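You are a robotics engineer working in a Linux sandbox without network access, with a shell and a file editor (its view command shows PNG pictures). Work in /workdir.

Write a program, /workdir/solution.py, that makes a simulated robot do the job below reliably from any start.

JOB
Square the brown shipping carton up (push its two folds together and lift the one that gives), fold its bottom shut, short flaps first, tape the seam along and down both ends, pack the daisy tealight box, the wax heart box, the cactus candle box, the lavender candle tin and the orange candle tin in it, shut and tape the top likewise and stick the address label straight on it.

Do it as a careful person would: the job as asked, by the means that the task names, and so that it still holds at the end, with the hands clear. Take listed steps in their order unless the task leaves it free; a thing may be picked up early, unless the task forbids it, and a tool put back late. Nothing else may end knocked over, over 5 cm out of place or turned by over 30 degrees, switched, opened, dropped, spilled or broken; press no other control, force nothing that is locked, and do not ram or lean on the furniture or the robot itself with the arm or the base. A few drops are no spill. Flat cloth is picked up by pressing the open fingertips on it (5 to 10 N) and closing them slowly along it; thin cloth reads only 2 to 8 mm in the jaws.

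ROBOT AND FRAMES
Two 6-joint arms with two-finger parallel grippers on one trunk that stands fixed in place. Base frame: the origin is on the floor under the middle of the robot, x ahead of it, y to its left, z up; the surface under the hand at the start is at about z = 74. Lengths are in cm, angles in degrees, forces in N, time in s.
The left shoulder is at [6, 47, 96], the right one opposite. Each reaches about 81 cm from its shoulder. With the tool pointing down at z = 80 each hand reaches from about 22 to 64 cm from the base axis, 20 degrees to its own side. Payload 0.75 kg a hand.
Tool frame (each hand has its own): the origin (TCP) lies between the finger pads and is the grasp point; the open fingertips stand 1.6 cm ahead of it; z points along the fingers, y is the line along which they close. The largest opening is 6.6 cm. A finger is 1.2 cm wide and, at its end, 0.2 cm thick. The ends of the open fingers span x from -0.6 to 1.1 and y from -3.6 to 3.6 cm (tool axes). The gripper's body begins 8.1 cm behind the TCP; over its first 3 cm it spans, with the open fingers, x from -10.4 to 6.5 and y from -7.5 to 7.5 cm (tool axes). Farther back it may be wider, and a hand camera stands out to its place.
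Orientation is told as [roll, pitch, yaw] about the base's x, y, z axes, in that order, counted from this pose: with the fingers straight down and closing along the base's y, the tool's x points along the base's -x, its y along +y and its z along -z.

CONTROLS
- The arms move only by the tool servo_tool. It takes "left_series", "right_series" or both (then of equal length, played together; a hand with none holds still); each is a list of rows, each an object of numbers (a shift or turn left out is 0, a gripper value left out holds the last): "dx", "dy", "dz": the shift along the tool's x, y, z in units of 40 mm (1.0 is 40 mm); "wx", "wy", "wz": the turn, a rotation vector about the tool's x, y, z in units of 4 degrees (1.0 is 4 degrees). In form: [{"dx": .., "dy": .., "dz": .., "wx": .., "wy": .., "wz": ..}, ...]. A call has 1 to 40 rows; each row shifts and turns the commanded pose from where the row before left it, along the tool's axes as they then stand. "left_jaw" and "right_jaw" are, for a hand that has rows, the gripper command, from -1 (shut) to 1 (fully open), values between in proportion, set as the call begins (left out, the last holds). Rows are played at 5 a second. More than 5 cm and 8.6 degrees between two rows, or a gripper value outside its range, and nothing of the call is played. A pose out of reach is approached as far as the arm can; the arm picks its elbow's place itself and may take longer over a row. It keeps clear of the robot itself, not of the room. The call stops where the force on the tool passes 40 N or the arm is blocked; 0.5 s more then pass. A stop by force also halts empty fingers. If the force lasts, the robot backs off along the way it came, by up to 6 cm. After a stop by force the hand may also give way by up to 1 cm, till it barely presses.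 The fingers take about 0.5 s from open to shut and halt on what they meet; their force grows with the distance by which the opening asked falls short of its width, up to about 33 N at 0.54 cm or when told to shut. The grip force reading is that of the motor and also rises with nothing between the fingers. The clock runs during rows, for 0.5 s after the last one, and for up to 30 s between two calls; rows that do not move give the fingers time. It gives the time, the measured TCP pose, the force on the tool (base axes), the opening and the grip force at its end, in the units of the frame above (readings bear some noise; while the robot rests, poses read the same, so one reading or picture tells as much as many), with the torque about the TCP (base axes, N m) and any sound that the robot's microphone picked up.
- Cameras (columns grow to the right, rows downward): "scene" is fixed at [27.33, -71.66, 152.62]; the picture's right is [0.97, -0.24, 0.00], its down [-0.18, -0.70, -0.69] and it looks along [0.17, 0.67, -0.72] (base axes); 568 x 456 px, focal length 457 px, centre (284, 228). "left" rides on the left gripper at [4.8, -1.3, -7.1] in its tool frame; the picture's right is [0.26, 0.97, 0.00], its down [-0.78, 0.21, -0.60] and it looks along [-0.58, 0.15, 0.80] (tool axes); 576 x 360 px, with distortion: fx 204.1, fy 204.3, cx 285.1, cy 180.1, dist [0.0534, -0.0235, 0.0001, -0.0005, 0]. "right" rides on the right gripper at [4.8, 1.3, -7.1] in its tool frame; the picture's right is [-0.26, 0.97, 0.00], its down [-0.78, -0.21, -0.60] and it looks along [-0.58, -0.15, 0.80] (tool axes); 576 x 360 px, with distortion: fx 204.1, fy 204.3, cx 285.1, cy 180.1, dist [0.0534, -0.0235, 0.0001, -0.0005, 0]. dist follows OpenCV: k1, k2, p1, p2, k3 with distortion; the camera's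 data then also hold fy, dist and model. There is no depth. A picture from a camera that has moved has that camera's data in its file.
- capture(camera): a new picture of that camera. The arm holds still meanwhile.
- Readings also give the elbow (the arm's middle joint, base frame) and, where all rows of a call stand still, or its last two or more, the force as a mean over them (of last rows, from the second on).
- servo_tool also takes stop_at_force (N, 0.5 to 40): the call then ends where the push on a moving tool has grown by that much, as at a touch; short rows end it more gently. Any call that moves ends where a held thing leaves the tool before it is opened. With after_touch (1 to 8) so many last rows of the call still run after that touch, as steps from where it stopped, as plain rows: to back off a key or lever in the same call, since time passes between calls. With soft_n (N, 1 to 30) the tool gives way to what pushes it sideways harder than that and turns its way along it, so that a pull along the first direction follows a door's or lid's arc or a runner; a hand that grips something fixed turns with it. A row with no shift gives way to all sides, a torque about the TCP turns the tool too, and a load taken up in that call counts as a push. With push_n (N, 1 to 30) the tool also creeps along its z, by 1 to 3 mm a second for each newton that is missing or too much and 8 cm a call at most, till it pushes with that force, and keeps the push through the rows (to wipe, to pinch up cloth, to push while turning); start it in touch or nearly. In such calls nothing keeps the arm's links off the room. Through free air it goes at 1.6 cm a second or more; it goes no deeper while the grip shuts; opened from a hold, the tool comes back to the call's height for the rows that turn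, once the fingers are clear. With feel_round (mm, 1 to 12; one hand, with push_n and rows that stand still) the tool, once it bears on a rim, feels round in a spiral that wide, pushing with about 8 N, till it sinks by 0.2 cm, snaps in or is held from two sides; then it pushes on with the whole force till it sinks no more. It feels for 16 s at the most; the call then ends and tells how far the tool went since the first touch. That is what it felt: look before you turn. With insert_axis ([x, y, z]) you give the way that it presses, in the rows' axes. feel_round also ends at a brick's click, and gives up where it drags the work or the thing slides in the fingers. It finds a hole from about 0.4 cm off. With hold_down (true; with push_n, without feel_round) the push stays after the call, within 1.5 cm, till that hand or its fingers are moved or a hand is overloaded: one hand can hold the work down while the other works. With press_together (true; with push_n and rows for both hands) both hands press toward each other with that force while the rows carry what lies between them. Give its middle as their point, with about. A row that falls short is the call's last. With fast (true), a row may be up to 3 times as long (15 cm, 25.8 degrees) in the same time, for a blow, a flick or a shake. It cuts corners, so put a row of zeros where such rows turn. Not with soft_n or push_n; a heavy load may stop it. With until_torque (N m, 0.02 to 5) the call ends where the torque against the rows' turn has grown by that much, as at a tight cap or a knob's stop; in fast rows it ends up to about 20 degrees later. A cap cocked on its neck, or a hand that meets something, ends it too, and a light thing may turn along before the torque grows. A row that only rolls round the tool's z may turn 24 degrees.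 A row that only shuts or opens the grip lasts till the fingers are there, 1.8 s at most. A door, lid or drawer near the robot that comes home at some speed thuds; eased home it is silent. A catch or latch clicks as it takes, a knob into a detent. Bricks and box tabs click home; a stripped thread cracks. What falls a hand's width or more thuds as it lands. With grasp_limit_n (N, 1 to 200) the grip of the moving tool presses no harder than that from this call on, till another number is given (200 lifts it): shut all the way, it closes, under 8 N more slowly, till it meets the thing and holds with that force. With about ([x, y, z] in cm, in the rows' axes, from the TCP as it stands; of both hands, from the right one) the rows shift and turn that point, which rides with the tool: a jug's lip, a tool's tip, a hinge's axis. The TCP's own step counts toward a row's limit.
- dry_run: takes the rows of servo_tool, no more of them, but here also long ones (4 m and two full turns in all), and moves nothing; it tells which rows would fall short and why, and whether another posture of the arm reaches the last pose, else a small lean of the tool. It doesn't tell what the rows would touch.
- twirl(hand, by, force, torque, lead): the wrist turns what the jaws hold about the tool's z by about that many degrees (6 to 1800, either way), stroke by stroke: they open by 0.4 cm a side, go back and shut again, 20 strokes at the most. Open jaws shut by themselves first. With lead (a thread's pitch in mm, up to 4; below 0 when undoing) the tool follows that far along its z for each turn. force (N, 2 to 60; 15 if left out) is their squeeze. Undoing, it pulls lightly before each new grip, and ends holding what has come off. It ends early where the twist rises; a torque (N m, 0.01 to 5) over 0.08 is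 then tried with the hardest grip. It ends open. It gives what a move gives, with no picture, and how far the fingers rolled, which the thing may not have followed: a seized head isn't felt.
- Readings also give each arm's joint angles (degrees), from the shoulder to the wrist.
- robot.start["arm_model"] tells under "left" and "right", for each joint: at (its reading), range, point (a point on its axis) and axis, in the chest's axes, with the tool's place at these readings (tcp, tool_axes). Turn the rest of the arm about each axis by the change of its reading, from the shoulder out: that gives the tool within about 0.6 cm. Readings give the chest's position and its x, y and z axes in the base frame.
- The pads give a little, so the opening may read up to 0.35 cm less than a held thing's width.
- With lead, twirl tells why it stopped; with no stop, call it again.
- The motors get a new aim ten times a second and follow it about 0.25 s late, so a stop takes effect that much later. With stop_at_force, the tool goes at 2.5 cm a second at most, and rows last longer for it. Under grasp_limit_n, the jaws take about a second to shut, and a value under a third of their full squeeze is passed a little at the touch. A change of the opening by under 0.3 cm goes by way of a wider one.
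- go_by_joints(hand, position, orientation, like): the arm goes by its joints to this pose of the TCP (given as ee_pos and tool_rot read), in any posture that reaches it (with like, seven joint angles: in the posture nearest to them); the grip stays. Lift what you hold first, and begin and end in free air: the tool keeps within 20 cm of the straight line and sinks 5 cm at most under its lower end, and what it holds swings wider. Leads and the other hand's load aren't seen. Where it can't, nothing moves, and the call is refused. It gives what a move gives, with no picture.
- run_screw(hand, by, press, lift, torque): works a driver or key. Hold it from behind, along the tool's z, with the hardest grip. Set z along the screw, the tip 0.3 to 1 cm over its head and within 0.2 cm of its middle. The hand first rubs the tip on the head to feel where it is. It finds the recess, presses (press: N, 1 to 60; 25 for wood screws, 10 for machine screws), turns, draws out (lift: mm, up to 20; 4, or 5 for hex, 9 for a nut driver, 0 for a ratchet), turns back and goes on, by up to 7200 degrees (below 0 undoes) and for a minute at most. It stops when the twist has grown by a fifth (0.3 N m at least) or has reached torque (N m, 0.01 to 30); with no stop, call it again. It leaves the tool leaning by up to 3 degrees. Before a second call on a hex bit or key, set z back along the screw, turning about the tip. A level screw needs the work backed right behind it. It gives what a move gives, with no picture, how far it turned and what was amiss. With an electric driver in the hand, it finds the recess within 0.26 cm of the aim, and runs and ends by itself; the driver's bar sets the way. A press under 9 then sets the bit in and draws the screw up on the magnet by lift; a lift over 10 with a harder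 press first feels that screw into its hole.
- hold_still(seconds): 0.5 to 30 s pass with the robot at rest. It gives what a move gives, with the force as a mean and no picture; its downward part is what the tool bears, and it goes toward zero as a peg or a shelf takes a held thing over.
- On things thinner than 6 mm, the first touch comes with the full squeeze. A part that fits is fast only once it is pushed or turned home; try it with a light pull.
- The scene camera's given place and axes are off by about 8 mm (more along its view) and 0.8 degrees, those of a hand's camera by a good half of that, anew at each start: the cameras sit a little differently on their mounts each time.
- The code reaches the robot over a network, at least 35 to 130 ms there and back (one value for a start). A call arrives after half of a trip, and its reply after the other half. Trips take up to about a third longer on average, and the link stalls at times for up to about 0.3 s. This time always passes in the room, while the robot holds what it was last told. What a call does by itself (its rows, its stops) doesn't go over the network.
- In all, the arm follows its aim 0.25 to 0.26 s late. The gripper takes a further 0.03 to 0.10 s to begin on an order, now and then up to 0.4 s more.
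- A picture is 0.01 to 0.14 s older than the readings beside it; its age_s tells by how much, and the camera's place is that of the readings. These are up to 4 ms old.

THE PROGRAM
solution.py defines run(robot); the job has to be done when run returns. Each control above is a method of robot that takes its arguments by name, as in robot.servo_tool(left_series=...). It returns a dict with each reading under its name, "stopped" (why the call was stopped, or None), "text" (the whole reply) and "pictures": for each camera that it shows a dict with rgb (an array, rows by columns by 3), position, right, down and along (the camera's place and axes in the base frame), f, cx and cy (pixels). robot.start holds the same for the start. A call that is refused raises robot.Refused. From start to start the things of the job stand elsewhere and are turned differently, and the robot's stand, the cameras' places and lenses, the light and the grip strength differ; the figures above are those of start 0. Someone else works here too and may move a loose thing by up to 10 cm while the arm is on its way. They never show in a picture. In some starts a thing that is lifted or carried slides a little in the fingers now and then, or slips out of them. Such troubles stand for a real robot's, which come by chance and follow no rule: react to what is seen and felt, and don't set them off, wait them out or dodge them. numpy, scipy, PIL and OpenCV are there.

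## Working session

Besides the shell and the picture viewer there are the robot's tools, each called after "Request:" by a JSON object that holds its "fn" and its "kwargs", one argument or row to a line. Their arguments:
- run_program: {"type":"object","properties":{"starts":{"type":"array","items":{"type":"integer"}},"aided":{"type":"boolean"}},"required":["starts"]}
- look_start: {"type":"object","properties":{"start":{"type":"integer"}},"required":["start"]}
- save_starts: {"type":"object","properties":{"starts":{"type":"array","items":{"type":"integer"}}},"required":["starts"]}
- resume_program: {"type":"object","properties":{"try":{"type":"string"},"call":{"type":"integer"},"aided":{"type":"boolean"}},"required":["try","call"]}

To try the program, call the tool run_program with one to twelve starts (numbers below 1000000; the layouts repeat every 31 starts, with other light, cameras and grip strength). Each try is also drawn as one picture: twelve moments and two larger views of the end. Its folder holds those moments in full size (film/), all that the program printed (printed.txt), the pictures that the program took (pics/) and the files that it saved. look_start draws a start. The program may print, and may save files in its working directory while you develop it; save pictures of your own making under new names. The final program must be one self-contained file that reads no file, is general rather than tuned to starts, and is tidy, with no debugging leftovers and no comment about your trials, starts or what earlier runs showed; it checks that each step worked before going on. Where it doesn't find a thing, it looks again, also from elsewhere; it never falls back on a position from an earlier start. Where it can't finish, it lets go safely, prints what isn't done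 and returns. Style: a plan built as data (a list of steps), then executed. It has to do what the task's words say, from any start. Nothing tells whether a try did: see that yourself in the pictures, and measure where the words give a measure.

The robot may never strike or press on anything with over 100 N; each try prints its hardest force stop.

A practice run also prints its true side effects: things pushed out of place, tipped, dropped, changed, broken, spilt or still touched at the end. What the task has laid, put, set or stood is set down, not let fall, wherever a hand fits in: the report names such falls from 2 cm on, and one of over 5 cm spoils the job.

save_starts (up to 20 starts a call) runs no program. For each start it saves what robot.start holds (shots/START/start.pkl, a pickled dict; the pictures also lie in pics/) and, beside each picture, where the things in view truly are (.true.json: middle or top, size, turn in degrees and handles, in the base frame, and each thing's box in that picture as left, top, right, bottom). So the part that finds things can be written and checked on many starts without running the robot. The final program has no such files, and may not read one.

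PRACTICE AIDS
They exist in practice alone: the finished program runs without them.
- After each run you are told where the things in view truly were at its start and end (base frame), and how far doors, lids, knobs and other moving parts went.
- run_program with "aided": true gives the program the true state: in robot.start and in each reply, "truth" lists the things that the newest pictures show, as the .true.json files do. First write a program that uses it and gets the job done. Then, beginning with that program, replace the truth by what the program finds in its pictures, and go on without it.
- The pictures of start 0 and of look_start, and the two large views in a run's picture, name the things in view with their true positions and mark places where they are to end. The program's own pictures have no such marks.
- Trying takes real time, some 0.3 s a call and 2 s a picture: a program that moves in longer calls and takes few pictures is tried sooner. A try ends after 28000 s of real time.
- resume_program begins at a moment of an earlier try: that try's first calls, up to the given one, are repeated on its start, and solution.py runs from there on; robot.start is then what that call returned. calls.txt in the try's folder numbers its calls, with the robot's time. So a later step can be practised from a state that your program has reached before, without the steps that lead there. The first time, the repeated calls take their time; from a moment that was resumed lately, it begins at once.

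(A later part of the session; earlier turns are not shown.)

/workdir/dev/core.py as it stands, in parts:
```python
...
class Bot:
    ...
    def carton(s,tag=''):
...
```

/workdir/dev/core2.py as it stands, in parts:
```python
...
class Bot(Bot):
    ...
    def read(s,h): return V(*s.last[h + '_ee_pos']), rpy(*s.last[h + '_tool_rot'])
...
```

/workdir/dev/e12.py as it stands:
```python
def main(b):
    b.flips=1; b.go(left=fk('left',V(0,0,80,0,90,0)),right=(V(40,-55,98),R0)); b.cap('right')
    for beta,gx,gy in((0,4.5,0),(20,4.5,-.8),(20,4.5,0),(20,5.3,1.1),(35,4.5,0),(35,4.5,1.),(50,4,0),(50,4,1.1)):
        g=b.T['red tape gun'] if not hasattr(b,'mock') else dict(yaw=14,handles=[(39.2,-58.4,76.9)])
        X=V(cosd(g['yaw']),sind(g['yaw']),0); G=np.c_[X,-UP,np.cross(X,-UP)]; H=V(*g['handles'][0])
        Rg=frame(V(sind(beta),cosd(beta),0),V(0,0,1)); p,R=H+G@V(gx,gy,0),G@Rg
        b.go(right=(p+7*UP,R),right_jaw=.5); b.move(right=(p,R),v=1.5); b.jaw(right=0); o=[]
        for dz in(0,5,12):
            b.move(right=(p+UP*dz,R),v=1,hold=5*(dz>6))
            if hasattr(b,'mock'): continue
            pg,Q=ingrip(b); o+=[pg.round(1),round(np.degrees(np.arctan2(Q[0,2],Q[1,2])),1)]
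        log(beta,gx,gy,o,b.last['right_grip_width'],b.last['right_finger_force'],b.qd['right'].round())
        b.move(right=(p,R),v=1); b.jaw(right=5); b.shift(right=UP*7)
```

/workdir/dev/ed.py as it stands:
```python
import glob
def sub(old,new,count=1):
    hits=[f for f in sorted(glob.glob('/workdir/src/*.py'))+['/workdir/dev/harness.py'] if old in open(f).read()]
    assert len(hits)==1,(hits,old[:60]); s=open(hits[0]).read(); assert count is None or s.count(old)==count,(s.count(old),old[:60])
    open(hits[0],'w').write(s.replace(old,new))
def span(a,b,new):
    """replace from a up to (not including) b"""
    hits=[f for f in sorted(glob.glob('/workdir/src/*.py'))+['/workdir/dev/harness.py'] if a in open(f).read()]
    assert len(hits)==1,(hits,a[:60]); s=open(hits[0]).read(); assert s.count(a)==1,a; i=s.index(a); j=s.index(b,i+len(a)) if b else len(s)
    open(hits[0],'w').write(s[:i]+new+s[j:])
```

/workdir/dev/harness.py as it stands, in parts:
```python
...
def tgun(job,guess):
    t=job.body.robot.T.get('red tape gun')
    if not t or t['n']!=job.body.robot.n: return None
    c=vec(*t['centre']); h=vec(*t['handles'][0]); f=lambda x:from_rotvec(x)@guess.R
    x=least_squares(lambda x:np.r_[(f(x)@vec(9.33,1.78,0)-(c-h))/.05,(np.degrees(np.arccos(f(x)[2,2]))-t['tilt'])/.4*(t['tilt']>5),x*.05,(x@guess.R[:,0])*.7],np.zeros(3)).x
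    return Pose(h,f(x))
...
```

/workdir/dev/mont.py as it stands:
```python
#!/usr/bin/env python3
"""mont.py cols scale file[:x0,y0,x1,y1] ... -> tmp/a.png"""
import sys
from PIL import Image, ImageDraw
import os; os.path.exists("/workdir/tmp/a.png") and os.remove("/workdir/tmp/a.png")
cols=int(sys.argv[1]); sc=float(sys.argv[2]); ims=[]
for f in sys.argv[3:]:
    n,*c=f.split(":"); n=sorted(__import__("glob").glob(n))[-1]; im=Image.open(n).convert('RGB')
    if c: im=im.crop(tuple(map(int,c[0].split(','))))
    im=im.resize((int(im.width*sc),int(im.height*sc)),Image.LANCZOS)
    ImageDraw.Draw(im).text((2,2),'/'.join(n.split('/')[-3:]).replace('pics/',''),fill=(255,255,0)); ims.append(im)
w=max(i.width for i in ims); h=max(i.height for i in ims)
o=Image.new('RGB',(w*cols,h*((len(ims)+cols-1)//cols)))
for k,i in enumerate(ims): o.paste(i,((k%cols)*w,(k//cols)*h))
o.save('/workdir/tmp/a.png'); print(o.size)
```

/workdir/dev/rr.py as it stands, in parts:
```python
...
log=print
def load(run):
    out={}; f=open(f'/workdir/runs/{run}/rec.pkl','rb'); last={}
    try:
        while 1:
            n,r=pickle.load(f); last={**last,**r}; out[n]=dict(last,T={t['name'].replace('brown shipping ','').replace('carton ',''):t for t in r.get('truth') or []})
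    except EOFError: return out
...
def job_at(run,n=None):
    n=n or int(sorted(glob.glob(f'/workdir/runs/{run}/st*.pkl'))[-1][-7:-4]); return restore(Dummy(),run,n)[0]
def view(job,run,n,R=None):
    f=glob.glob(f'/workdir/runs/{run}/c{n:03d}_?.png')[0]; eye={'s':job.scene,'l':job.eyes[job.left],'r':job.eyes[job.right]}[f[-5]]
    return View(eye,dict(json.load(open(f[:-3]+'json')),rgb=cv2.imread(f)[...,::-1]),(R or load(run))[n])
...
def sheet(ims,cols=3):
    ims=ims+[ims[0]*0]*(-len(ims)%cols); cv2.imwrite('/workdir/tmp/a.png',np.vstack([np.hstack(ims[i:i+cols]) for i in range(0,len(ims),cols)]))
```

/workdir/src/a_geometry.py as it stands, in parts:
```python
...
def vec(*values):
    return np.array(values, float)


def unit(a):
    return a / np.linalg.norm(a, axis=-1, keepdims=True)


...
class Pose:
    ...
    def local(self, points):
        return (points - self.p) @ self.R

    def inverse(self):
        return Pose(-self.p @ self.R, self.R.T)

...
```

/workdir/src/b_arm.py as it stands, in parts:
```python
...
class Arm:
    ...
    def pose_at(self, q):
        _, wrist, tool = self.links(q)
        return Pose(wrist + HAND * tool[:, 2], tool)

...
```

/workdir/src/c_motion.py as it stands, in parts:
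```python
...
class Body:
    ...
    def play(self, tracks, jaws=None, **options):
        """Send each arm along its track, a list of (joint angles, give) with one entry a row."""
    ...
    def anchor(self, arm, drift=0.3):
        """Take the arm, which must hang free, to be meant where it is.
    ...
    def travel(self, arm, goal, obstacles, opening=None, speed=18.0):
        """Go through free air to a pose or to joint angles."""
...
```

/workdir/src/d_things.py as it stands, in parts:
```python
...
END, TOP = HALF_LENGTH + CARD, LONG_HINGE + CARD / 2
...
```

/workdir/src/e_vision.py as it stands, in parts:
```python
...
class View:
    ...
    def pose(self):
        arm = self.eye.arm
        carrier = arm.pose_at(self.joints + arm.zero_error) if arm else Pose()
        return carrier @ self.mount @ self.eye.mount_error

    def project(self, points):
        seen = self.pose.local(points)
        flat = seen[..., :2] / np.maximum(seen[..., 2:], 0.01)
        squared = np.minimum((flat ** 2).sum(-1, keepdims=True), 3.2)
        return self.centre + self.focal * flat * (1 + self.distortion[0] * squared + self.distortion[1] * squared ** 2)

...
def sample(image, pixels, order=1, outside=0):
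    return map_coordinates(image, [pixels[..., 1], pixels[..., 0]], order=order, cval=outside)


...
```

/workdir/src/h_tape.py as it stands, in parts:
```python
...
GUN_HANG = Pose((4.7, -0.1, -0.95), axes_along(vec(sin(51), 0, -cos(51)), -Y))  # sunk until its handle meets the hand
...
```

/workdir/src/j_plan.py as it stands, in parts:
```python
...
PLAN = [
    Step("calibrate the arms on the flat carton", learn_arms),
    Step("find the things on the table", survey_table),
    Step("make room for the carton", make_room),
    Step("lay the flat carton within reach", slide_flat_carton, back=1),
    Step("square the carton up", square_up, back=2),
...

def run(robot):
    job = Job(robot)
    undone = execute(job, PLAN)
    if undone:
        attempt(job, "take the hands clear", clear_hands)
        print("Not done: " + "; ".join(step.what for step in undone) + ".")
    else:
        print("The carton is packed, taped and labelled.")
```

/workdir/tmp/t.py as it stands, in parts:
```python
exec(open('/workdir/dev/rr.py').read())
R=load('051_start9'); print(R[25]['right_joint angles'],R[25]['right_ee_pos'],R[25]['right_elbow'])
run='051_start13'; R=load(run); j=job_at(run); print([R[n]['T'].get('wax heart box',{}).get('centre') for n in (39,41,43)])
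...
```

```bash
cd /workdir
t(){ N=9999 dev/lg 063_start$1 | awk -v a=$2 -v b=$3 '/gun tilt|in hand/{l=l" "substr($0,1,52)} /^#[0-9]/{n=substr($1,2)+0; if(n>=a&&n<=b){if(l)print l; print}; if($2=="tape")l=""}' | sed 's/ tape//'; }; echo 18; t 18 147 166; echo 23; t 23 132 152; echo 22; t 22 134 165; echo 22top; t 22 626 663;  echo 29top; t 29 539 576 | tail -9; echo 21top; t 21 650 685 | tail -8
```

```text
18
  gun tilt [10 0] 0.8  in hand [0.14 -0.04 0.13 -0.19 -2.58 0.03] [0.19 0.
#161 ready est [-14.9 -0.4 0.7] -58 true [-17.6 9.8 2.7] -59 rips 0 d=[-0.1 -0.5 0] dyaw=2
#162 [-12.4 0.6 -90 -58 4 0] est [-12.5 -0.4 1.5] -59 true [-15.5 9.8 3.3] -59 rips 0 
#163 [-12.4 0.6 -90 -58 6 0] est [-11.8 -0.2 1.5] -60 true [-14.8 9.6 3.5] -61 rips 0 
#164 [-12.4 0.6 -90 -58 8 0] est [-11.2 0 2.1] -61 true [-14.4 9.9 3.9] -61 rips 0 
#165 [-12.4 0.6 -90 -58 10 0] est [-10.7 0 2.4] -62 true [-14.1 9.9 4.2] -61 rips 0 
#166 !!TROUBLE the gun has not followed the carton ['tape_seam', 'lay_tape'] d=[-0.1 -0.5 0] dyaw=2 tilt 90 lW 90 B:95,?,90,90 T:0,?,?,-4
23
  gun tilt [10 10] 0.8  in hand [-0.56 -0.02 -0.08 0.02 -3.38 -0.28] [0.15 
#144 ready est [-14.9 -0.3 0.3] -58 true [-13.8 1.3 0] -58 rips 0 d=[0.6 -0.2 0] dyaw=-1
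#145 [-12.4 0.6 -90 -58 4 0] est [-14 -0.5 1.2] -57 true [-13.4 1.7 -0.3] -54 rips 0 
#146 [-12.4 0.6 -90 -58 6 0] est [-13.3 -0.4 1.4] -58 true [-13.3 3 -0.9] -51 rips 0 
#147 [-12.4 0.6 -90 -58 8 0] est [-12.3 -0.3 2.1] -58 true [-13.3 5.6 -0.3] -51 rips 0 
#148 [-12.4 0.6 -90 -58 10 0] est [-12.2 -0.2 2.1] -58 true [-13.4 5.9 -0.1] -51 rips 0 
#149 [-12.4 4.3 -90 -58 10 1.5] est [-11.6 0 6.3] -60 true [-13.2 7 3.9] -51 rips 0 
#150 [-11.8 5.5 0 -36 0 2.5] est [-11.1 -0.4 7.7] -37 true [-12.5 6.1 6.6] -31 rips 0 
#151 [-8.5 5.2 0 -20 9 1] est [-11.2 0.6 4.5] -15 true [-13 6.5 3.9] -9 rips 0 
#152 !!TROUBLE the gun has not followed the carton ['tape_seam', 'lay_tape'] d=[0.6 -0.2 0] dyaw=-1 tilt 90 lW 88 B:94,92,90,90 T:0,?,?,?
22
  gun tilt [35 0] 0.8  in hand [-0.09 -0.03 -0.29 -0.05 -2.52 -0.08] [0.11
#147 ready est [-14.9 -0.6 0.4] -58 true [-15.1 0.3 0.3] -58 rips 0 d=[-0.1 -0.2 0] dyaw=0
#148 [-12.4 0.6 -90 -58 4 0] est [-13.5 -0.3 1.3] -58 true [-13.6 0.6 0.9] -57 rips 1 
#149 [-12.4 4.3 -90 -58 4 1.5] est [-13.2 -0 5.5] -59 true [-13.7 1.4 4.6] -57 rips 1 
#150 [-11.8 5.5 0 -36 0 2.5] est [-11 -0.3 7.4] -37 true [-11.6 0.8 6.6] -35 rips 1 
#151 [-8.5 5.2 0 -20 9 1] est [-8.7 -0.1 6.5] -20 true [-8.4 1 6.5] -22 rips 1 
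#152 [-5.5 5.2 0 -20 10 0.8] est [-5.9 -0.1 6.5] -19 true [-5.5 1 6.4] -22 rips 1 
#153 [-2 5.2 0 -20 10 0.5] est [-2.8 -0 6.4] -18 true [-2 1 6.4] -22 rips 1 
#158 [1 5.2 0 5 9 0.5] est [0.9 0.4 6.8] 5 true [1.6 1.4 6.5] 2 rips 2 
#159 [4 5.2 0 22 9 0.5] est [3.6 -0.2 6.7] 22 true [3.3 1.3 6.4] 22 rips 0 
#160 [4 5.2 0 22 11 0.5] est [3.7 -0.3 6.7] 22 true [3 1.3 6.4] 23 rips 0 
#161 [4 5.2 0 22 13 0.5] est [3.8 -0.4 6.7] 22 true [3.1 1.4 6.4] 23 rips 0 
#162 [4 5.2 0 22 15 0.5] est [4 -0.3 6.6] 22 true [3.3 1.5 6.4] 23 rips 0 
#163 [7.5 5.2 0 25 15 0.5] est [6.9 -0.1 6] 26 true [4.6 1.5 6.4] 32 rips 0 
#164 [11.3 5.2 0 30 15 0.5] est [12 0.2 4.7] 29 true [9.9 6 6.8] 37 rips 0 SNAP 
#165 !!TROUBLE the has parted ['tape_seam', 'lay_tape'] d=[-0.1 -0.2 0] dyaw=0 tilt 90 lW 89 B:95,?,90,91 T:1,?,?,-2
22top
  gun tilt [35 0] 0.8  in hand [-0.15 -0.03 -0.29 -0.03 -2.97 -0.04] [0.11
#641 ready est [-14.7 -0.4 0.6] -59 true [-15.1 -0.2 0.7] -59 rips 0 d=[-0.5 -0.1 -0] dyaw=-0
#642 [-12.4 0.6 -90 -58 4 0] est [-13.4 -0.7 1.6] -58 true [-13.8 -0.7 1.4] -57 rips 1 
#643 [-12.4 4.3 -90 -58 4 1.5] est [-12.8 -0.7 6.3] -60 true [-13.4 -0.2 5.7] -58 rips 1 
#644 [-11.8 5.5 0 -36 0 2.5] est [-11.1 -0.5 7.7] -37 true [-11.9 -0.1 7.1] -35 rips 0 
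#645 [-8.5 5.2 0 -20 9 1] est [-9.1 -0.4 6.4] -19 true [-9.3 0.1 6.4] -19 rips 2 
#646 [-5.5 5.2 0 -20 10 0.8] est [-6.2 -0.3 6.4] -18 true [-6.2 0.3 6.4] -20 rips 1 
#647 [-2 5.2 0 -20 10 0.5] est [-2.9 -0.2 6.3] -18 true [-2.9 0.1 6.5] -19 rips 1 
#654 [1 5.2 0 5 9 0.5] est [0.6 0.3 6.6] 5 true [0.9 0.8 6.5] 3 rips 2 
#655 [4 5.2 0 22 9 0.5] est [3.6 -0.4 6.5] 22 true [3.2 0.4 6.3] 22 rips 1 
#656 [7.5 5.2 0 25 9 0.5] est [7.1 -0.7 6.5] 25 true [6.8 0.3 6.3] 25 rips 1 
#657 [11.3 5.2 0 30 9 0.5] est [11 -0.9 6.4] 30 true [10.3 0.1 6.4] 31 rips 1 
#658 [12.4 2.6 90 60 7 0] est [11.5 -0.6 4] 63 true [13.5 1.3 1.5] 53 rips 1 
#659 [12.4 0 90 60 9 0.5] est [11 -0.6 1.3] 64 true [13.5 2.2 -1.5] 53 rips 0 
#660 [12.4 0 90 60 11 0.5] est [10.6 -0.5 1.3] 64 true [13.7 2.7 -1.9] 51 rips 0 
#661 [12.4 0 90 60 13 0.5] est [10.2 -0.5 1.4] 65 true [13.5 2.8 -1.9] 51 rips 0 
#662 [12.4 0 90 60 15 0.5] est [9.8 -0.6 1.9] 65 true [13.7 2.6 -2] 49 rips 0 
#663 !!TROUBLE the gun has not followed the carton ['tape_seam', 'lay_tape'] d=[-0.5 -0.1 -0] dyaw=0 tilt 90 lW 90 rW 90 B:?,?,?,? T:90,90,90,90
29top
#568 [4 5.2 0 22 9 0.5] est [3.7 -0.7 6.6] 22 true [4.2 1.7 6.4] 22 rips 1 
#569 [7.5 5.2 0 25 9 0.5] est [7.1 -0.9 6.5] 25 true [7.4 1.6 6.4] 26 rips 1 
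#570 [11.3 5.2 0 30 9 0.5] est [11.2 -0.9 6.5] 30 true [11.5 1.6 6.4] 31 rips 2 
#571 [12.4 2.6 90 60 7 0] est [11.5 -0.4 3.9] 63 true [14.3 3.5 1.6] 54 rips 0 
#572 [12.4 2.6 90 60 9 0] est [11 -0.4 4] 64 true [14.4 4.1 1.5] 54 rips 0 
#573 [12.4 2.6 90 60 11 0] est [10.7 -0.4 4.2] 65 true [14.5 4.5 1.5] 53 rips 0 
#574 [12.4 2.6 90 60 13 0] est [10.4 -0.4 4.5] 65 true [14.5 4.5 1.5] 52 rips 0 
#575 [12.4 0 90 60 15 0.5] est [9.4 -0.3 2.2] 67 true [14.6 5.9 -1.2] 51 rips 0 
#576 !!TROUBLE the gun has not followed the carton ['tape_seam', 'lay_tape'] d=[0.5 0.3 -0] dyaw=1 tilt 90 lW 90 rW 90 B:?,?,?,? T:90,90,90,90
21top
#678 [7.5 5.2 0 25 9 0.5] est [7.2 -0.4 6.5] 25 true [7.1 0.9 6.4] 26 rips 1 
#679 [11.3 5.2 0 30 9 0.5] est [11.2 -0.6 6.5] 30 true [11 0.9 6.4] 31 rips 2 
#680 [12.4 2.6 90 60 7 0] est [12 -0.1 3.7] 63 true [13.6 1.8 1.5] 55 rips 1 
#681 [12.4 0 90 60 9 0.5] est [11.3 -0 1.2] 64 true [13.7 3.4 -1.2] 55 rips 0 
#682 [12.4 0 90 60 11 0.5] est [10.5 0.1 1.1] 65 true [13.9 4.3 -1.8] 52 rips 0 
#683 [12.4 0 90 60 13 0.5] est [10.3 0.2 1.4] 65 true [13.9 4.3 -1.9] 52 rips 0 
#684 [12.4 0 90 60 15 0.5] est [9.9 0.2 1.7] 65 true [13.9 4.3 -1.8] 50 rips 0 
#685 !!TROUBLE the gun has not followed the carton ['tape_seam', 'lay_tape'] d=[-0.1 0 -0] dyaw=1 tilt 90 lW 90 rW 90 B:?,?,?,? T:90,90,90,90
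```

```bash
cd /workdir && for s in 21 22 29; do echo $s; N=9999 dev/lg 063_start$s | sed '/next 12:/,$d' | grep "taped\|tape \[12.4\|tape \[-12.4" | tail -9 | sed 's/ tape / /'; done; cd runs; ls 063_start21/c69[5-9]*png 063_start21/c7[0-2]*png 063_start22/c67*png 063_start22/c69*png | tr '\n' ' ' | sed 's/063_start//g; s/.png//g'
```

```text
21
#272 [-12.4 0.6 -90 -58 4 0] est [-13.7 -0.4 1.6] -58 true [-14 0.3 1.2] -56 rips 1 
#273 [-12.4 4.3 -90 -58 4 1.5] est [-13.2 -0.1 5.9] -59 true [-14 0.4 3.9] -52 rips 1 
#286 [12.4 2.6 90 60 7 0] est [12.3 0.1 3.7] 63 true [13.2 1.1 2.2] 58 rips 1 
#287 [12.4 0 90 60 9 0.5] est [11.9 -0.1 1.4] 63 true [13.1 1 -0.5] 57 rips 1 
#289 [12.4 0 90 50 6 1] est [11.7 -0.2 1.3] 53 true [13.3 0.7 -0.4] 46 rips 0 
#290 [12.4 0 90 42 6 1] est [11.7 -0.2 1.2] 45 true [13.3 0.8 -0.2] 39 rips 0 SNAP 
 taped [0.18 0.16 0.14 0.13 0.11 0.11 0.01]
 taped [0.18 0.18 0.17 0.16 0.18 0.17 0.07]
 taped [0.32 0.31 0.31 0.31 0.31 0.31 0.32 0.31 0.32 0.32 0.31 0.31]
22
#225 [-12.4 0.6 -90 -58 4 0] est [-13.4 -0.3 1.5] -58 true [-13.7 -0 1.2] -58 rips 1 
#226 [-12.4 4.3 -90 -58 4 1.5] est [-13.2 -0.1 5.7] -59 true [-13.7 0.3 5.1] -57 rips 1 
#239 [12.4 2.6 90 60 7 0] est [12.5 0.2 3.6] 62 true [13.5 0.8 1.6] 55 rips 1 
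#240 [12.4 0 90 60 9 0.5] est [12.2 0.2 1.2] 63 true [13.4 0.8 -1.1] 55 rips 1 
#242 [12.4 0 90 50 6 1] est [11.8 0.2 0.8] 53 true [13.4 1 -1.1] 45 rips 0 
#243 [12.4 0 90 42 6 1] est [12 0.2 0.8] 45 true [13.9 0.9 -0.9] 36 rips 0 SNAP 
 taped [0.32 0.29 0.25 0.22 0.2 0.18 0.02]
 taped [0.2 0.18 0.16 0.16 0.16 0.15 0.07]
 taped [0.36 0.35 0.34 0.34 0.34 0.35 0.34 0.35 0.34 0.34 0.33 0.35]
29
#151 [-12.4 0.6 -90 -58 4 0] est [-13.5 -0.5 1.6] -58 true [-13.1 0.5 1.1] -57 rips 1 
#152 [-12.4 4.3 -90 -58 4 1.5] est [-13 0 6] -59 true [-13.1 0.8 4.2] -54 rips 1 
#170 [12.4 2.6 90 60 7 0] est [12.4 0.5 3.9] 62 true [13.9 1.3 1.7] 55 rips 2 
#171 [12.4 0 90 60 9 0.5] est [12.2 0.2 1.2] 63 true [14.2 1.2 -1.4] 54 rips 1 
#173 [12.4 0 90 50 6 1] est [11.7 -0 1.4] 53 true [14.1 1.4 -0.9] 44 rips 0 
#174 [12.4 0 90 42 6 1] est [11.8 0.1 1.2] 44 true [14.4 1.4 -0.7] 36 rips 0 SNAP 
 taped [0.39 0.37 0.37 0.38 0.38 0.39 0.01]
 taped [0.17 0.17 0.18 0.18 0.19 0.19 0.12]
 taped [0.32 0.31 0.3 0.29 0.29 0.29 0.3 0.3 0.3 0.3 0.3 0.32]
21/c695_s 21/c696_l 21/c697_r 21/c699_s 21/c700_r 21/c702_s 21/c703_r 21/c705_s 21/c706_r 21/c708_s 21/c709_r 21/c711_s 21/c712_r 21/c714_s 21/c715_r 21/c717_s 21/c718_r 21/c719_s 21/c722_s 21/c723_l 21/c724_r 21/c729_s 22/c671_s 22/c674_s 22/c675_l 22/c676_r 22/c690_s 22/c699_s 
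```

```bash
cd /workdir && cat > tmp/g.py <<'E'
exec(open('/workdir/dev/rr.py').read())
ims=[]
for run,n0,m in (('063_start21',685,649),('063_start22',663,625),('063_start29',576,538),('062_start0',575,590)):
    job=job_at(run,m); R=load(run); best=[]
    for f in glob.glob(f'/workdir/runs/{run}/c???_[lr].png'):
        n=int(f[-9:-6])
        if n>n0:
            v=view(job,run,n,R); P=job.carton.pose; px=v.project(P(END,0,0))
            if sample(v.hidden,px[None],0,1)[0]==0: best.append((unit(P.local(v.pose.p)-END*X)[0],n,f,px))
    best.sort(key=lambda b:-b[0]); print(run,[(round(b[0],2),b[1]) for b in best[:3]])
    if best:
        _,n,f,px=best[0]; ims.append(cv2.warpAffine(cv2.imread(f),np.c_[np.eye(2)*1.6,150-px*1.6],(300,300)))
sheet(ims,4)
E
python3 tmp/g.py
```

```text
063_start21 [(np.float64(0.36), 747), (np.float64(-0.02), 796), (np.float64(-0.02), 894)]
063_start22 [(np.float64(0.35), 798), (np.float64(0.35), 749), (np.float64(0.31), 700)]
063_start29 [(np.float64(0.42), 682), (np.float64(0.41), 776), (np.float64(0.41), 729)]
062_start0 [(np.float64(-0.06), 589), (np.float64(-0.37), 590)]
```

View /workdir/tmp/a.png

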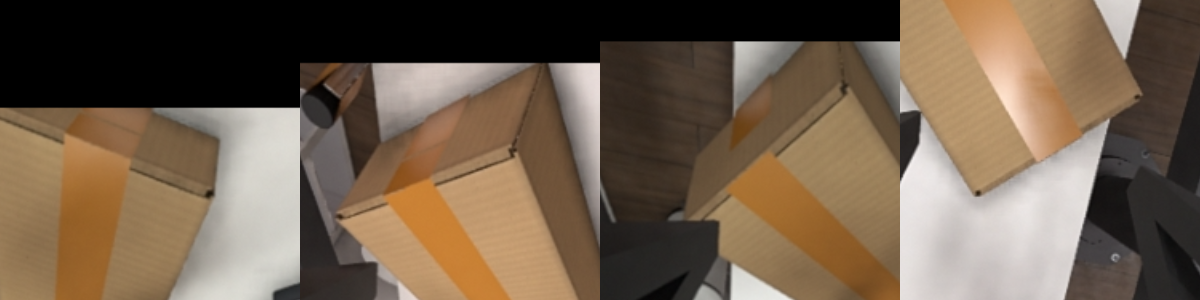

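```bash
cd /workdir && cat > tmp/g.py <<'E'
exec(open('/workdir/dev/rr.py').read())
import re
for run,a,b,m in (('063_start29',539,573,538),('063_start29',150,172,538),('063_start23',143,148,131)):
    job=job_at(run,m); R=load(run); r=job.right; print(run)
    for l in open(f'/workdir/runs/{run}/log.txt'):
        k=re.match(r'#(\d+) tape (ready|\[.*?\])',l)
        if k and a<=int(k[1])<=b:
            n=int(k[1]); t=R[n]['T'].get('red tape gun'); q=np.delete(R[n]['right_joint angles'],2)+r.zero_error; G=r.pose_at(q)@GUN_HANG.inverse()
            h=G.local(vec(*t['handles'][0])); c=G.local(vec(*t['centre']))-(9.33,1.78,0)
            print(n,' '.join(k[2].split()).replace('. ',' '),'h',*h.round(1),'c',*c.round(1),'tilt',t['tilt'],round(np.degrees(np.arccos(G.R[2,2]))),'w',R[n]['right_grip_width'],'q',*q[3:].round().astype(int))
E
python3 tmp/g.py
```

```text
063_start29
556 ready h 1.0 -0.4 0.3 c 1.0 -0.4 0.9 tilt 90 92 w 2.18 q 66 86 -50
557 [-12.4 0.6 -90 -58 4 0 ] h 1.1 -0.5 0.2 c 1.0 -0.4 0.8 tilt 90 92 w 2.19 q 67 85 -51
558 [-12.4 4.3 -90 -58 4 1.5] h 1.1 -0.7 0.2 c 0.9 -0.1 0.9 tilt 91 92 w 2.28 q 67 87 -46
559 [-11.8 5.5 0 -36 0 2.5] h 1.1 -0.7 0.3 c 1.0 -0.4 0.9 tilt 90 92 w 2.21 q 57 72 -49
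560 [ -8.5 5.2 0 -20 9 1 ] h 1.0 -0.5 0.4 c 1.0 -0.7 1.0 tilt 89 92 w 2.18 q 45 54 -46
561 [ -5.5 5.2 0 -20 10 0.8] h 1.0 -0.5 0.3 c 1.0 -0.7 1.0 tilt 89 93 w 2.18 q 44 50 -44
562 [ -2 5.2 0 -20 10 0.5] h 1.0 -0.5 0.3 c 1.0 -0.8 1.1 tilt 88 92 w 2.18 q 42 46 -40
567 [1 5.2 0 5 9 0.5] h 0.7 -0.4 0.3 c 0.7 -0.7 1.1 tilt 87 92 w 2.18 q -11 39 10
568 [ 4 5.2 0 22 9 0.5] h 0.7 -0.6 0.2 c 0.5 -0.6 1.4 tilt 85 92 w 2.17 q -43 52 37
569 [ 7.5 5.2 0 25 9 0.5] h 0.5 -0.7 0.2 c 0.5 -0.5 1.5 tilt 85 92 w 2.17 q -47 58 42
570 [11.3 5.2 0 30 9 0.5] h 0.5 -0.7 0.1 c 0.4 -0.5 1.4 tilt 85 92 w 2.18 q -51 66 45
571 [12.4 2.6 90 60 7 0 ] h 0.3 0.1 -0.3 c 0.1 -1.2 2.1 tilt 89 91 w 2.34 q -68 92 40
572 [12.4 2.6 90 60 9 0 ] h 0.3 0.1 -0.5 c 0.0 -1.4 2.4 tilt 90 91 w 2.36 q -69 92 40
573 [12.4 2.6 90 60 11 0 ] h 0.3 0.2 -0.6 c -0.0 -1.5 2.6 tilt 90 91 w 2.42 q -69 93 39
063_start29
150 ready h 1.3 -0.5 0.2 c 1.2 -0.4 0.6 tilt 90 91 w 2.2 q 66 88 -43
151 [-12.4 0.6 -90 -58 4 0 ] h 1.2 -0.5 0.2 c 1.1 -0.2 0.7 tilt 91 92 w 2.19 q 67 88 -44
152 [-12.4 4.3 -90 -58 4 1.5] h 1.3 -0.9 0.1 c 1.1 0.1 0.6 tilt 91 92 w 2.27 q 67 91 -38
153 [-11.8 5.5 0 -36 0 2.5] h 1.3 -0.6 0.2 c 1.3 -0.3 0.6 tilt 90 91 w 2.19 q 53 80 -37
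154 [ -8.5 5.2 0 -20 9 1 ] h 1.2 -0.5 0.3 c 1.3 -0.7 0.6 tilt 89 91 w 2.18 q 38 66 -33
155 [ -5.5 5.2 0 -20 10 0.8] h 1.2 -0.5 0.3 c 1.2 -0.8 0.7 tilt 89 91 w 2.19 q 36 63 -30
156 [ -2 5.2 0 -20 10 0.5] h 1.2 -0.4 0.3 c 1.2 -0.8 0.7 tilt 89 91 w 2.2 q 34 59 -26
163 [1 5.2 0 5 9 0.5] h 1.0 -0.5 0.4 c 1.0 -0.8 0.8 tilt 88 91 w 2.2 q -10 56 8
164 [ 4 5.2 0 22 9 0.5] h 0.8 -0.6 0.4 c 0.7 -0.6 0.9 tilt 88 91 w 2.17 q -37 67 26
165 [ 4 5.2 0 22 11 0.5] h 0.8 -0.6 0.3 c 0.8 -0.5 0.9 tilt 88 91 w 2.17 q -37 67 26
166 [ 4 5.2 0 22 13 0.5] h 0.8 -0.6 0.3 c 0.8 -0.6 0.8 tilt 88 91 w 2.17 q -37 67 26
167 [ 4 5.2 0 22 15 0.5] h 0.8 -0.6 0.4 c 0.8 -0.6 0.9 tilt 88 91 w 2.17 q -37 67 26
168 [ 7.5 5.2 0 25 15 0.5] h 1.0 -1.1 0.4 c 0.7 -0.1 0.9 tilt 87 90 w 2.33 q -41 72 30
169 [11.3 5.2 0 30 15 0.5] h 0.9 -1.1 0.3 c 0.7 -0.1 0.9 tilt 87 90 w 2.35 q -46 80 32
170 [12.4 2.6 90 60 7 0 ] h 1.0 0.0 0.5 c 1.0 -1.1 0.9 tilt 89 90 w 2.35 q -68 99 25
171 [12.4 0 90 60 9 0.5] h 0.9 0.1 0.5 c 1.0 -1.2 1.1 tilt 91 90 w 2.39 q -68 98 29
063_start23
144 ready h 1.2 -0.2 -0.1 c 1.2 -0.3 0.6 tilt 88 90 w 2.14 q 64 94 -34
145 [-12.4 0.6 -90 -58 4 0 ] h 1.3 -0.6 -0.1 c 1.2 -0.0 0.7 tilt 90 91 w 2.21 q 65 92 -37
146 [-12.4 0.6 -90 -58 6 0 ] h 1.2 -0.7 -0.5 c 0.9 0.3 0.9 tilt 90 91 w 2.28 q 65 92 -37
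147 [-12.4 0.6 -90 -58 8 0 ] h 1.3 -0.5 -1.0 c 0.7 0.6 1.3 tilt 90 91 w 2.33 q 65 93 -36
148 [-12.4 0.6 -90 -58 10 0 ] h 1.2 -0.6 -1.1 c 0.6 0.5 1.4 tilt 90 91 w 2.33 q 65 94 -36
```

```bash
cd /workdir
cat > dev/calls.py <<'E'
"""calls.py run a b : joints etc"""
exec(open('/workdir/dev/rr.py').read())
R=load(sys.argv[1])
for n in range(int(sys.argv[2]),int(sys.argv[3])+1):
    r=R[n]; s=r.get('sent',(0,))
    if s[0]!=n: continue
    for a in('left','right'):
        if a+'_series' in s[1]: print(n,a[0],len(s[1][a+'_series']),'p',*np.round(r[a+'_ee_pos'],1),'q',*np.delete(r[a+'_joint angles'],2).round().astype(int),'F',*np.round(r[a+'_force']).astype(int),'w',r[a+'_grip_width'])
E
python3 dev/calls.py 063_start21 683 694; python3 dev/calls.py 063_start22 662 670; python3 dev/calls.py 063_start29 575 579;  python3 dev/calls.py 063_start18 49 55;  python3 dev/calls.py 063_start9 79 85; python3 dev/calls.py 063_start9 109 115; cd runs; python3 ../dev/mont.py 4 0.8 063_start21/c689_s.png:0,20,400,380 063_start22/c667_s.png:0,20,400,380 063_start18/c056_s.png:0,20,400,380 063_start9/c086_s.png:0,20,400,380 063_start21/c172_s.png:0,20,400,380 063_start22/c294_s.png:0,20,400,380 063_start9/c190_s.png:0,20,400,380 063_start29/c624_s.png:0,20,400,380
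```

```text
683 r 1 p 25.1 3.8 91.2 q 89 52 61 -66 92 39 F -4 -6 -2 w 2.53
684 r 1 p 25.5 3.7 91.4 q 89 52 60 -66 93 38 F -3 -8 -3 w 2.61
686 r 8 p 20.5 8.5 91.9 q 94 60 42 -65 97 31 F 1 -14 -2 w 2.47
687 l 7 p 43.8 -7.0 90.3 q 45 44 81 109 37 67 F 2 -2 -6 w 0.31
688 r 40 p 21.7 7.0 94.1 q 92 56 42 -60 98 27 F 0 -15 -4 w 2.33
690 l 15 p 36.5 -4.9 103.7 q 54 34 51 20 70 143 F 0 -1 -5 w 0.31
691 l 2 p 36.5 -5.0 103.8 q 54 34 50 20 70 143 F 8 -11 3 w 6.62
692 r 40 p 37.4 -18.2 107.4 q 43 14 68 -1 98 -6 F 0 0 0 w 2.16
693 r 3 p 39.4 -20.3 105.7 q 40 16 70 -2 98 -9 F -1 0 -1 w 2.16
694 r 2 p 39.5 -20.4 105.6 q 40 16 70 -2 98 -9 F -4 -4 -2 w 6.56
662 r 1 p 27.2 4.3 92.0 q 87 54 57 -70 93 42 F -5 -10 -3 w 2.66
664 r 8 p 22.4 8.8 92.4 q 92 63 38 -69 97 34 F 2 -25 -2 w 2.43
665 l 8 p 44.0 -8.8 89.4 q 46 48 74 101 36 69 F -2 -1 -5 w 0.36
666 r 40 p 22.4 8.4 91.2 q 92 63 37 -64 97 32 F 1 0 -3 w 2.44
668 l 10 p 43.6 1.1 97.9 q 38 37 63 47 67 112 F 4 -3 -5 w 0.36
669 l 2 p 43.7 1.2 98.0 q 38 36 63 46 67 113 F -2 1 -4 w 6.6
670 r 33 p 22.5 8.2 90.8 q 91 62 39 -64 97 32 F 0 4 -3 w 2.44
575 r 5 p 24.8 3.2 91.1 q 89 52 62 -66 93 43 F -6 4 0 w 2.56
577 r 8 p 20.4 7.5 93.5 q 94 56 46 -64 97 37 F 1 -20 -3 w 2.35
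578 l 8 p 41.5 -8.6 90.9 q 47 53 45 45 62 -42 F -2 2 -6 w 0.31
579 r 40 p 19.4 -33.9 149.4 q 136 -16 23 -93 110 -38 F -2 2 8 w 2.23
49 l 12 p 37.3 0.6 80.3 q 51 38 88 28 30 34 F 8 -11 -5 w 0.0
50 r 16 p 44.5 -42.9 80.8 q 7 22 112 -2 45 89 F -6 0 2 w 6.57
54 l 8 p 37.3 0.8 75.0 q 51 45 88 33 26 28 F -16 23 23 w 0.0
54 r 8 p 44.0 -42.9 75.6 q 7 29 114 -2 37 91 F -1 -4 5 w 6.57
55 l 25 p 37.5 0.4 75.4 q 51 45 87 33 27 28 F 3 -4 0 w 0.0
55 r 25 p 44.0 -42.8 75.7 q 7 29 114 -2 37 91 F -3 0 -1 w 6.57
79 l 11 p 38.4 -7.5 80.6 q 56 50 64 14 40 66 F -3 4 3 w 0.0
80 r 15 p 50.9 -50.2 80.6 q -4 32 93 0 56 73 F -10 2 3 w 6.55
84 l 7 p 38.6 -7.5 76.1 q 56 56 62 15 37 65 F -16 25 19 w 0.0
84 r 7 p 50.7 -50.1 75.6 q -4 38 94 0 49 74 F 6 0 -1 w 6.55
85 l 25 p 39.0 -8.4 76.1 q 56 58 59 14 37 66 F -2 2 0 w 0.0
85 r 25 p 50.6 -49.6 76.2 q -3 37 95 -1 49 75 F -4 0 2 w 6.54
109 l 10 p 38.5 -7.5 81.3 q 56 50 64 14 39 67 F 2 -3 3 w 0.0
110 r 21 p 51.1 -50.2 80.5 q -4 33 92 0 56 73 F -6 1 3 w 6.55
114 l 8 p 38.6 -7.5 76.1 q 56 56 63 15 36 66 F -12 21 15 w 0.0
114 r 8 p 50.9 -50.0 75.6 q -4 38 94 -1 49 74 F 10 -2 1 w 6.55
115 l 25 p 38.9 -8.4 76.1 q 57 57 60 14 36 67 F -3 3 2 w 0.0
115 r 25 p 51.0 -49.4 76.7 q -3 36 95 -1 49 75 F -1 -1 3 w 6.55
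(1280, 576)
```

View /workdir/tmp/a.png

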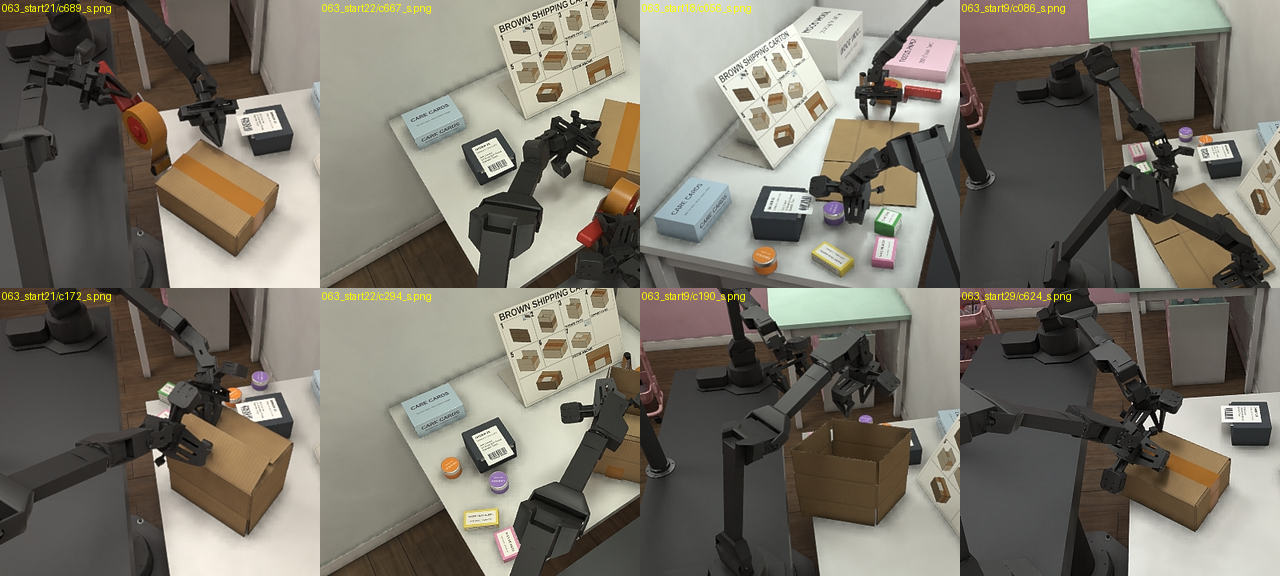

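```bash
cd /workdir && cat > tmp/g.py <<'E'
exec(open('/workdir/dev/rr.py').read())
import re
D=[]
for s in (18,21,22,23,29,9):
    run=f'063_start{s}'; R=load(run); job=job_at(run)
    marks=[(int(a),int(b)) for a,b in re.findall(r'== mark (\d+) .*? next (\d+)',open(f'/workdir/runs/{run}/log.txt').read())]
    for n,r in R.items():
        if r.get('sent',(0,))[0]==n and n:
            st=([0]+[b for a,b in marks if a<n])[-1]
            for a in job.body.arms:
                if a.name+'_series' in r['sent'][1]:
                    q=np.delete(r[a.name+'_joint angles'],2); P=a.pose_at(q+a.zero_error); F=vec(*r[a.name+'_force'])
                    D.append((s,n,st,a.name[0],q,F))
                    if st==4 and a.name=='left' and P(.25,0,1.6)[2]<74.6: print(s,n,'tip z',round(P(.25,0,1.6)[2]-74,2),F.round(),end=' | ')
    print()
for lo in range(20,130,15):
    f=[np.linalg.norm(d[5]) for d in D if lo<=d[4][2]<lo+15]; print('q3',lo,len(f),np.percentile(f,(50,90,100)).round(),end='; ')
print()
for d in sorted(D,key=lambda d:-np.linalg.norm(d[5]))[:26]: print(*d[:4],d[4][[2,4]].round(),d[5].round(),end=' | ')
E
python3 tmp/g.py | sed 's/  */ /g; s/\[ /[/g; s/\. / /g; s/\.\]/]/g'
```

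```text
18 54 tip z 0.18 [-16 23 23] | 18 55 tip z 0.56 [3 -4 -0] | 18 84 tip z 0.24 [-14 21 22] | 18 85 tip z 0.24 [3 9 9] | 18 86 tip z 0.22 [8 -2 -4] | 
21 113 tip z -0.1 [-11 15 14] | 21 114 tip z -0.01 [8 6 4] | 21 115 tip z -0.06 [9 -4 -3] | 
22 70 tip z 0.02 [-11 16 25] | 22 71 tip z 0.05 [4 14 14] | 22 72 tip z 0.07 [2 10 14] | 
23 69 tip z -0.03 [-10 20 18] | 23 70 tip z 0.02 [2 4 5] | 23 71 tip z 0.06 [3 -2 -3] | 
29 69 tip z 0.15 [-14 21 24] | 29 70 tip z 0.13 [1 10 11] | 29 71 tip z 0.11 [6 -3 0] | 
9 84 tip z -0.06 [-16 25 19] | 9 85 tip z 0.02 [-2 2 -0] | 9 114 tip z -0.08 [-12 21 15] | 9 115 tip z -0.03 [-3 3 2] | 9 144 tip z -0.15 [-12 18 14] | 9 145 tip z -0.03 [7 -2 -5] | 9 146 tip z -0.06 [8 -7 -4] | 
q3 20 14 [17 22 27]; q3 35 143 [15 21 33]; q3 50 626 [11 19 35]; q3 65 345 [11 18 33]; q3 80 380 [10 16 36]; q3 95 409 [8 13 31]; q3 110 256 [9 12 19]; q3 125 231 [8 11 26]; 
18 54 4 l [88 26] [-16 23 23] | 9 84 4 l [62 37] [-16 25 19] | 29 69 4 l [85 22] [-14 21 24] | 18 84 4 l [86 27] [-14 21 22] | 22 234 8 l [77 35] [2 2 33] | 21 732 21 l [36 71] [16 2 29] | 23 212 8 l [79 44] [2 -1 33] | 22 684 21 l [36 65] [2 12 30] | 22 70 4 l [97 33] [-11 16 25] | 21 272 8 r [44 91] [28 -12 -4] | 29 162 8 l [51 57] [4 -3 31] | 21 281 8 l [80 40] [-4 6 30] | 23 285 8 l [80 37] [5 -3 30] | 29 566 21 l [48 57] [6 -6 28] | 23 69 4 l [91 21] [-10 20 18] | 9 114 4 l [63 36] [-12 21 15] | 23 145 8 r [53 92] [25 -11 -7] | 22 225 8 r [59 91] [24 -11 -6] | 22 157 8 l [58 45] [5 -5 27] | 23 203 8 r [56 91] [25 -11 -5] | 23 345 8 l [75 27] [4 -4 27] | 21 270 8 r [32 94] [26 -5 -7] | 23 276 8 r [60 90] [23 -11 -6] | 21 675 21 l [80 39] [2 -4 26] | 22 786 21 l [63 42] [-4 8 24] | 21 605 18 l [86 38] [-9 24 6] | 
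```

```bash
cd /workdir && python3 - <<'E'
exec(open('/workdir/dev/ed.py').read())
sub("def run(robot):\n    t0=time.time()\n","def run(robot):\n    t0=time.time(); globals()['print']=lambda *a,**k:__import__('builtins').print(*a,**k) if k else None\n")
E
cat > dev/x5.py <<'E'
def HOOK(job):
    b=job.body; r=job.right; b.travel(job.left,vec(0,-28,112,0,70,0),[])
    def go(q,rate):
        n=int(np.abs(q-r.q).max()/rate*5)+1
        try: b.play({r:[(x,np.zeros(6)) for x in np.linspace(r.q,q,n+1)[1:]]}); b.anchor(r); return str(np.round(b.reading['right_force']))
        except Trouble as e: return 'STOP'+str(e)[30:38]
    go(vec(92,10,80,-69,97,34),40)
    for q3 in (50,38,28):
        for d in ((-20,20),(-20,0),(-8,25),(-20,-5)):
            o=[]
            for rate in (60,20):
                q=vec(92,72-q3/2,q3,-69,97,34); o.append(go(q,rate)); o.append(go(q+(0,*d,0,0,0),rate))
            log(q3,d,*o)
    raise KeyboardInterrupt
E
dev/b x5.py
```

```text
(no output)
```

Request:
{"fn": "run_program", "kwargs": {
  "starts": [22],
  "aided": true
}}

```text
start 22: the program ran to its end; ended at 90 s after 50 calls; force stops 0; side effects: none; picture: runs/064_start22/film.png
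truly, at the start (base frame, cm): brown shipping carton middle [42.4, -0.6, 74.2], turned -91.0 degrees; daisy tealight box middle [42.6, 29.7, 75.2], turned -119.0 degrees; brown shipping carton inside top [37.9, -0.5, 82.8], turned -91.0 degrees; wax heart box middle [32.7, 27.5, 75.3], turned 169.0 degrees; cactus candle box middle [35.4, 17.6, 76.0], turned 12.0 degrees; lavender candle tin middle [44.1, 18.1, 75.9], turned 27.0 degrees; orange candle tin middle [60.9, 29.1, 75.9], turned 97.0 degrees; address label middle [57.5, 16.8, 81.5], turned -94.0 degrees; brown shipping carton front bottom flap middle [33.0, -0.4, 74.2], turned to 0.0 degrees (shut 90.0, open 0.0); brown shipping carton left bottom flap middle [33.5, 3.1, 74.9], turned to 0.0 degrees (shut 90.0, open 0.0); brown shipping carton left wall middle [42.5, 2.9, 74.9], turned to 2.0 degrees (shut 90.0, open 0.0); brown shipping carton back bottom flap middle [32.7, -17.4, 75.2], turned to 0.0 degrees (shut 90.0, open 0.0); brown shipping carton back wall middle [42.1, -17.6, 75.2], turned to 178.0 degrees (shut 90.0, open 0.0); brown shipping carton left top flap middle [51.5, 2.8, 74.9], turned to 0.0 degrees (shut 90.0, open 0.0); brown shipping carton front top flap middle [51.8, -0.8, 74.2], turned to 0.0 degrees (shut 90.0, open 0.0); brown shipping carton back top flap middle [51.5, -17.8, 75.2], turned to 0.0 degrees (shut 90.0, open 0.0)
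truly, at the end (base frame, cm): brown shipping carton middle [42.4, -0.6, 74.2], turned -91.0 degrees; daisy tealight box middle [42.6, 29.7, 75.2], turned -119.0 degrees; brown shipping carton inside top [37.9, -0.5, 82.8], turned -91.0 degrees; wax heart box middle [32.7, 27.5, 75.3], turned 169.0 degrees; cactus candle box middle [35.4, 17.6, 76.0], turned 12.0 degrees; lavender candle tin middle [44.1, 18.1, 75.9], turned 27.0 degrees; orange candle tin middle [60.9, 29.1, 75.9], turned 97.0 degrees; address label middle [57.5, 16.8, 81.5], turned -94.0 degrees
truly, parts that move: brown shipping carton front bottom flap turns from 90 (shut) to 0 (open) degrees: 0 at the start, 0 to 0 on the way, 0 at the end; brown shipping carton left bottom flap turns from 90 (shut) to 0 (open) degrees: 0 at the start, 0 to 0 on the way, 0 at the end; brown shipping carton left wall turns from 90 (shut) to 0 (open) degrees: 2 at the start, 2 to 2 on the way, 2 at the end; brown shipping carton back bottom flap turns from 90 (shut) to 0 (open) degrees: 0 at the start, 0 to 0 on the way, 0 at the end; brown shipping carton back wall turns from 90 (shut) to 0 (open) degrees: 178 at the start, 178 to 178 on the way, 178 at the end; brown shipping carton left top flap turns from 90 (shut) to 0 (open) degrees: 0 at the start, 0 to 0 on the way, 0 at the end; brown shipping carton front top flap turns from 90 (shut) to 0 (open) degrees: 0 at the start, 0 to 0 on the way, 0 at the end; brown shipping carton back top flap turns from 90 (shut) to 0 (open) degrees: 0 at the start, 0 to 0 on the way, 0 at the end
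```

```bash
cd /workdir && dev/lg | grep -v TEXT; python3 - <<'E'
exec(open('/workdir/dev/rr.py').read())
for run,ns in (('063_start22',(662,664,666,670)),('063_start21',(684,686,688))):
  R=load(run); job=job_at(run)
  for n in ns:
    t=R[n]['T'].get('red tape gun'); print(n,t and (t['centre'],t['handles'],t['tilt']))
    if n in (666,688):
        print(np.array([list(x.values()) for x in R[n]['sent'][1]['right_series'][:4]])*4)
E
```

```text
#### runs/064_start22
50 (-20, 20) [-0 -19 -2] [-1 15 1] [1 -19 -1] [-0 17 2]
50 (-20, 0) [2 -17 -2] [0 -0 -4] [0 -8 2] [-1 17 5]
50 (-8, 25) [-0 3 3] [-2 16 -3] [0 -17 -1] [1 15 -2]
50 (-20, -5) [2 -18 -1] [0 -2 -5] [-1 4 3] [-1 8 0]
38 (-20, 20) [-1 -6 1] [-1 19 2] [1 -22 -2] [-1 18 3]
38 (-20, 0) [0 -21 -2] [2 0 -5] [0 -6 1] [-0 1 -4]
38 (-8, 25) [1 -22 -3] [-1 18 -3] [2 -22 -1] [-1 16 -3]
38 (-20, -5) [-0 -9 0] [2 0 -5] [-1 -9 1] [1 1 -6]
28 (-20, 20) [0 -23 -3] [-0 21 4] [0 -22 -1] [-0 21 5]
28 (-20, 0) [2 -22 -2] [-0 21 9] [-2 -5 2] [1 1 -5]
28 (-8, 25) [0 -18 -1] [-2 21 -2] [0 -1 2] [-0 21 -3]
28 (-20, -5) [1 -22 -1] [1 1 -5] [0 2 3] [-1 17 7]
wall 56 cpu 1
662 ([27.3, -0.4, 90.2], [[25.2, 7.6, 94.7]], 94)
664 ([23.0, 3.9, 90.7], [[20.0, 11.9, 95.0]], 91)
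666 ([23.0, 3.5, 89.7], [[20.4, 11.6, 93.9]], 86)
[[-1.08 -3.1  -0.64 -2.99  0.35  1.84]
 [-0.22 -1.76 -0.27 -4.64  1.86 -0.55]
 [-0.14 -2.45 -0.9  -6.88  1.85 -0.81]
 [ 0.06 -2.31 -1.43 -7.06  0.89 -0.85]]
670 ([23.1, 3.2, 89.3], [[20.4, 11.4, 93.4]], 86)
684 ([25.6, -1.0, 90.1], [[23.4, 7.2, 94.3]], 90)
686 ([21.2, 3.6, 90.5], [[17.9, 11.4, 94.8]], 89)
688 ([23.4, 2.1, 92.8], [[18.9, 9.4, 96.8]], 84)
[[-0.66 -3.48 -0.8  -1.64  0.57  2.31]
 [-0.2  -2.37 -0.21 -2.    1.41  0.64]
 [-0.19 -3.34 -0.54 -3.08  1.52  0.88]
 [-0.03 -3.3  -0.74 -3.19  1.15  0.8 ]]
```

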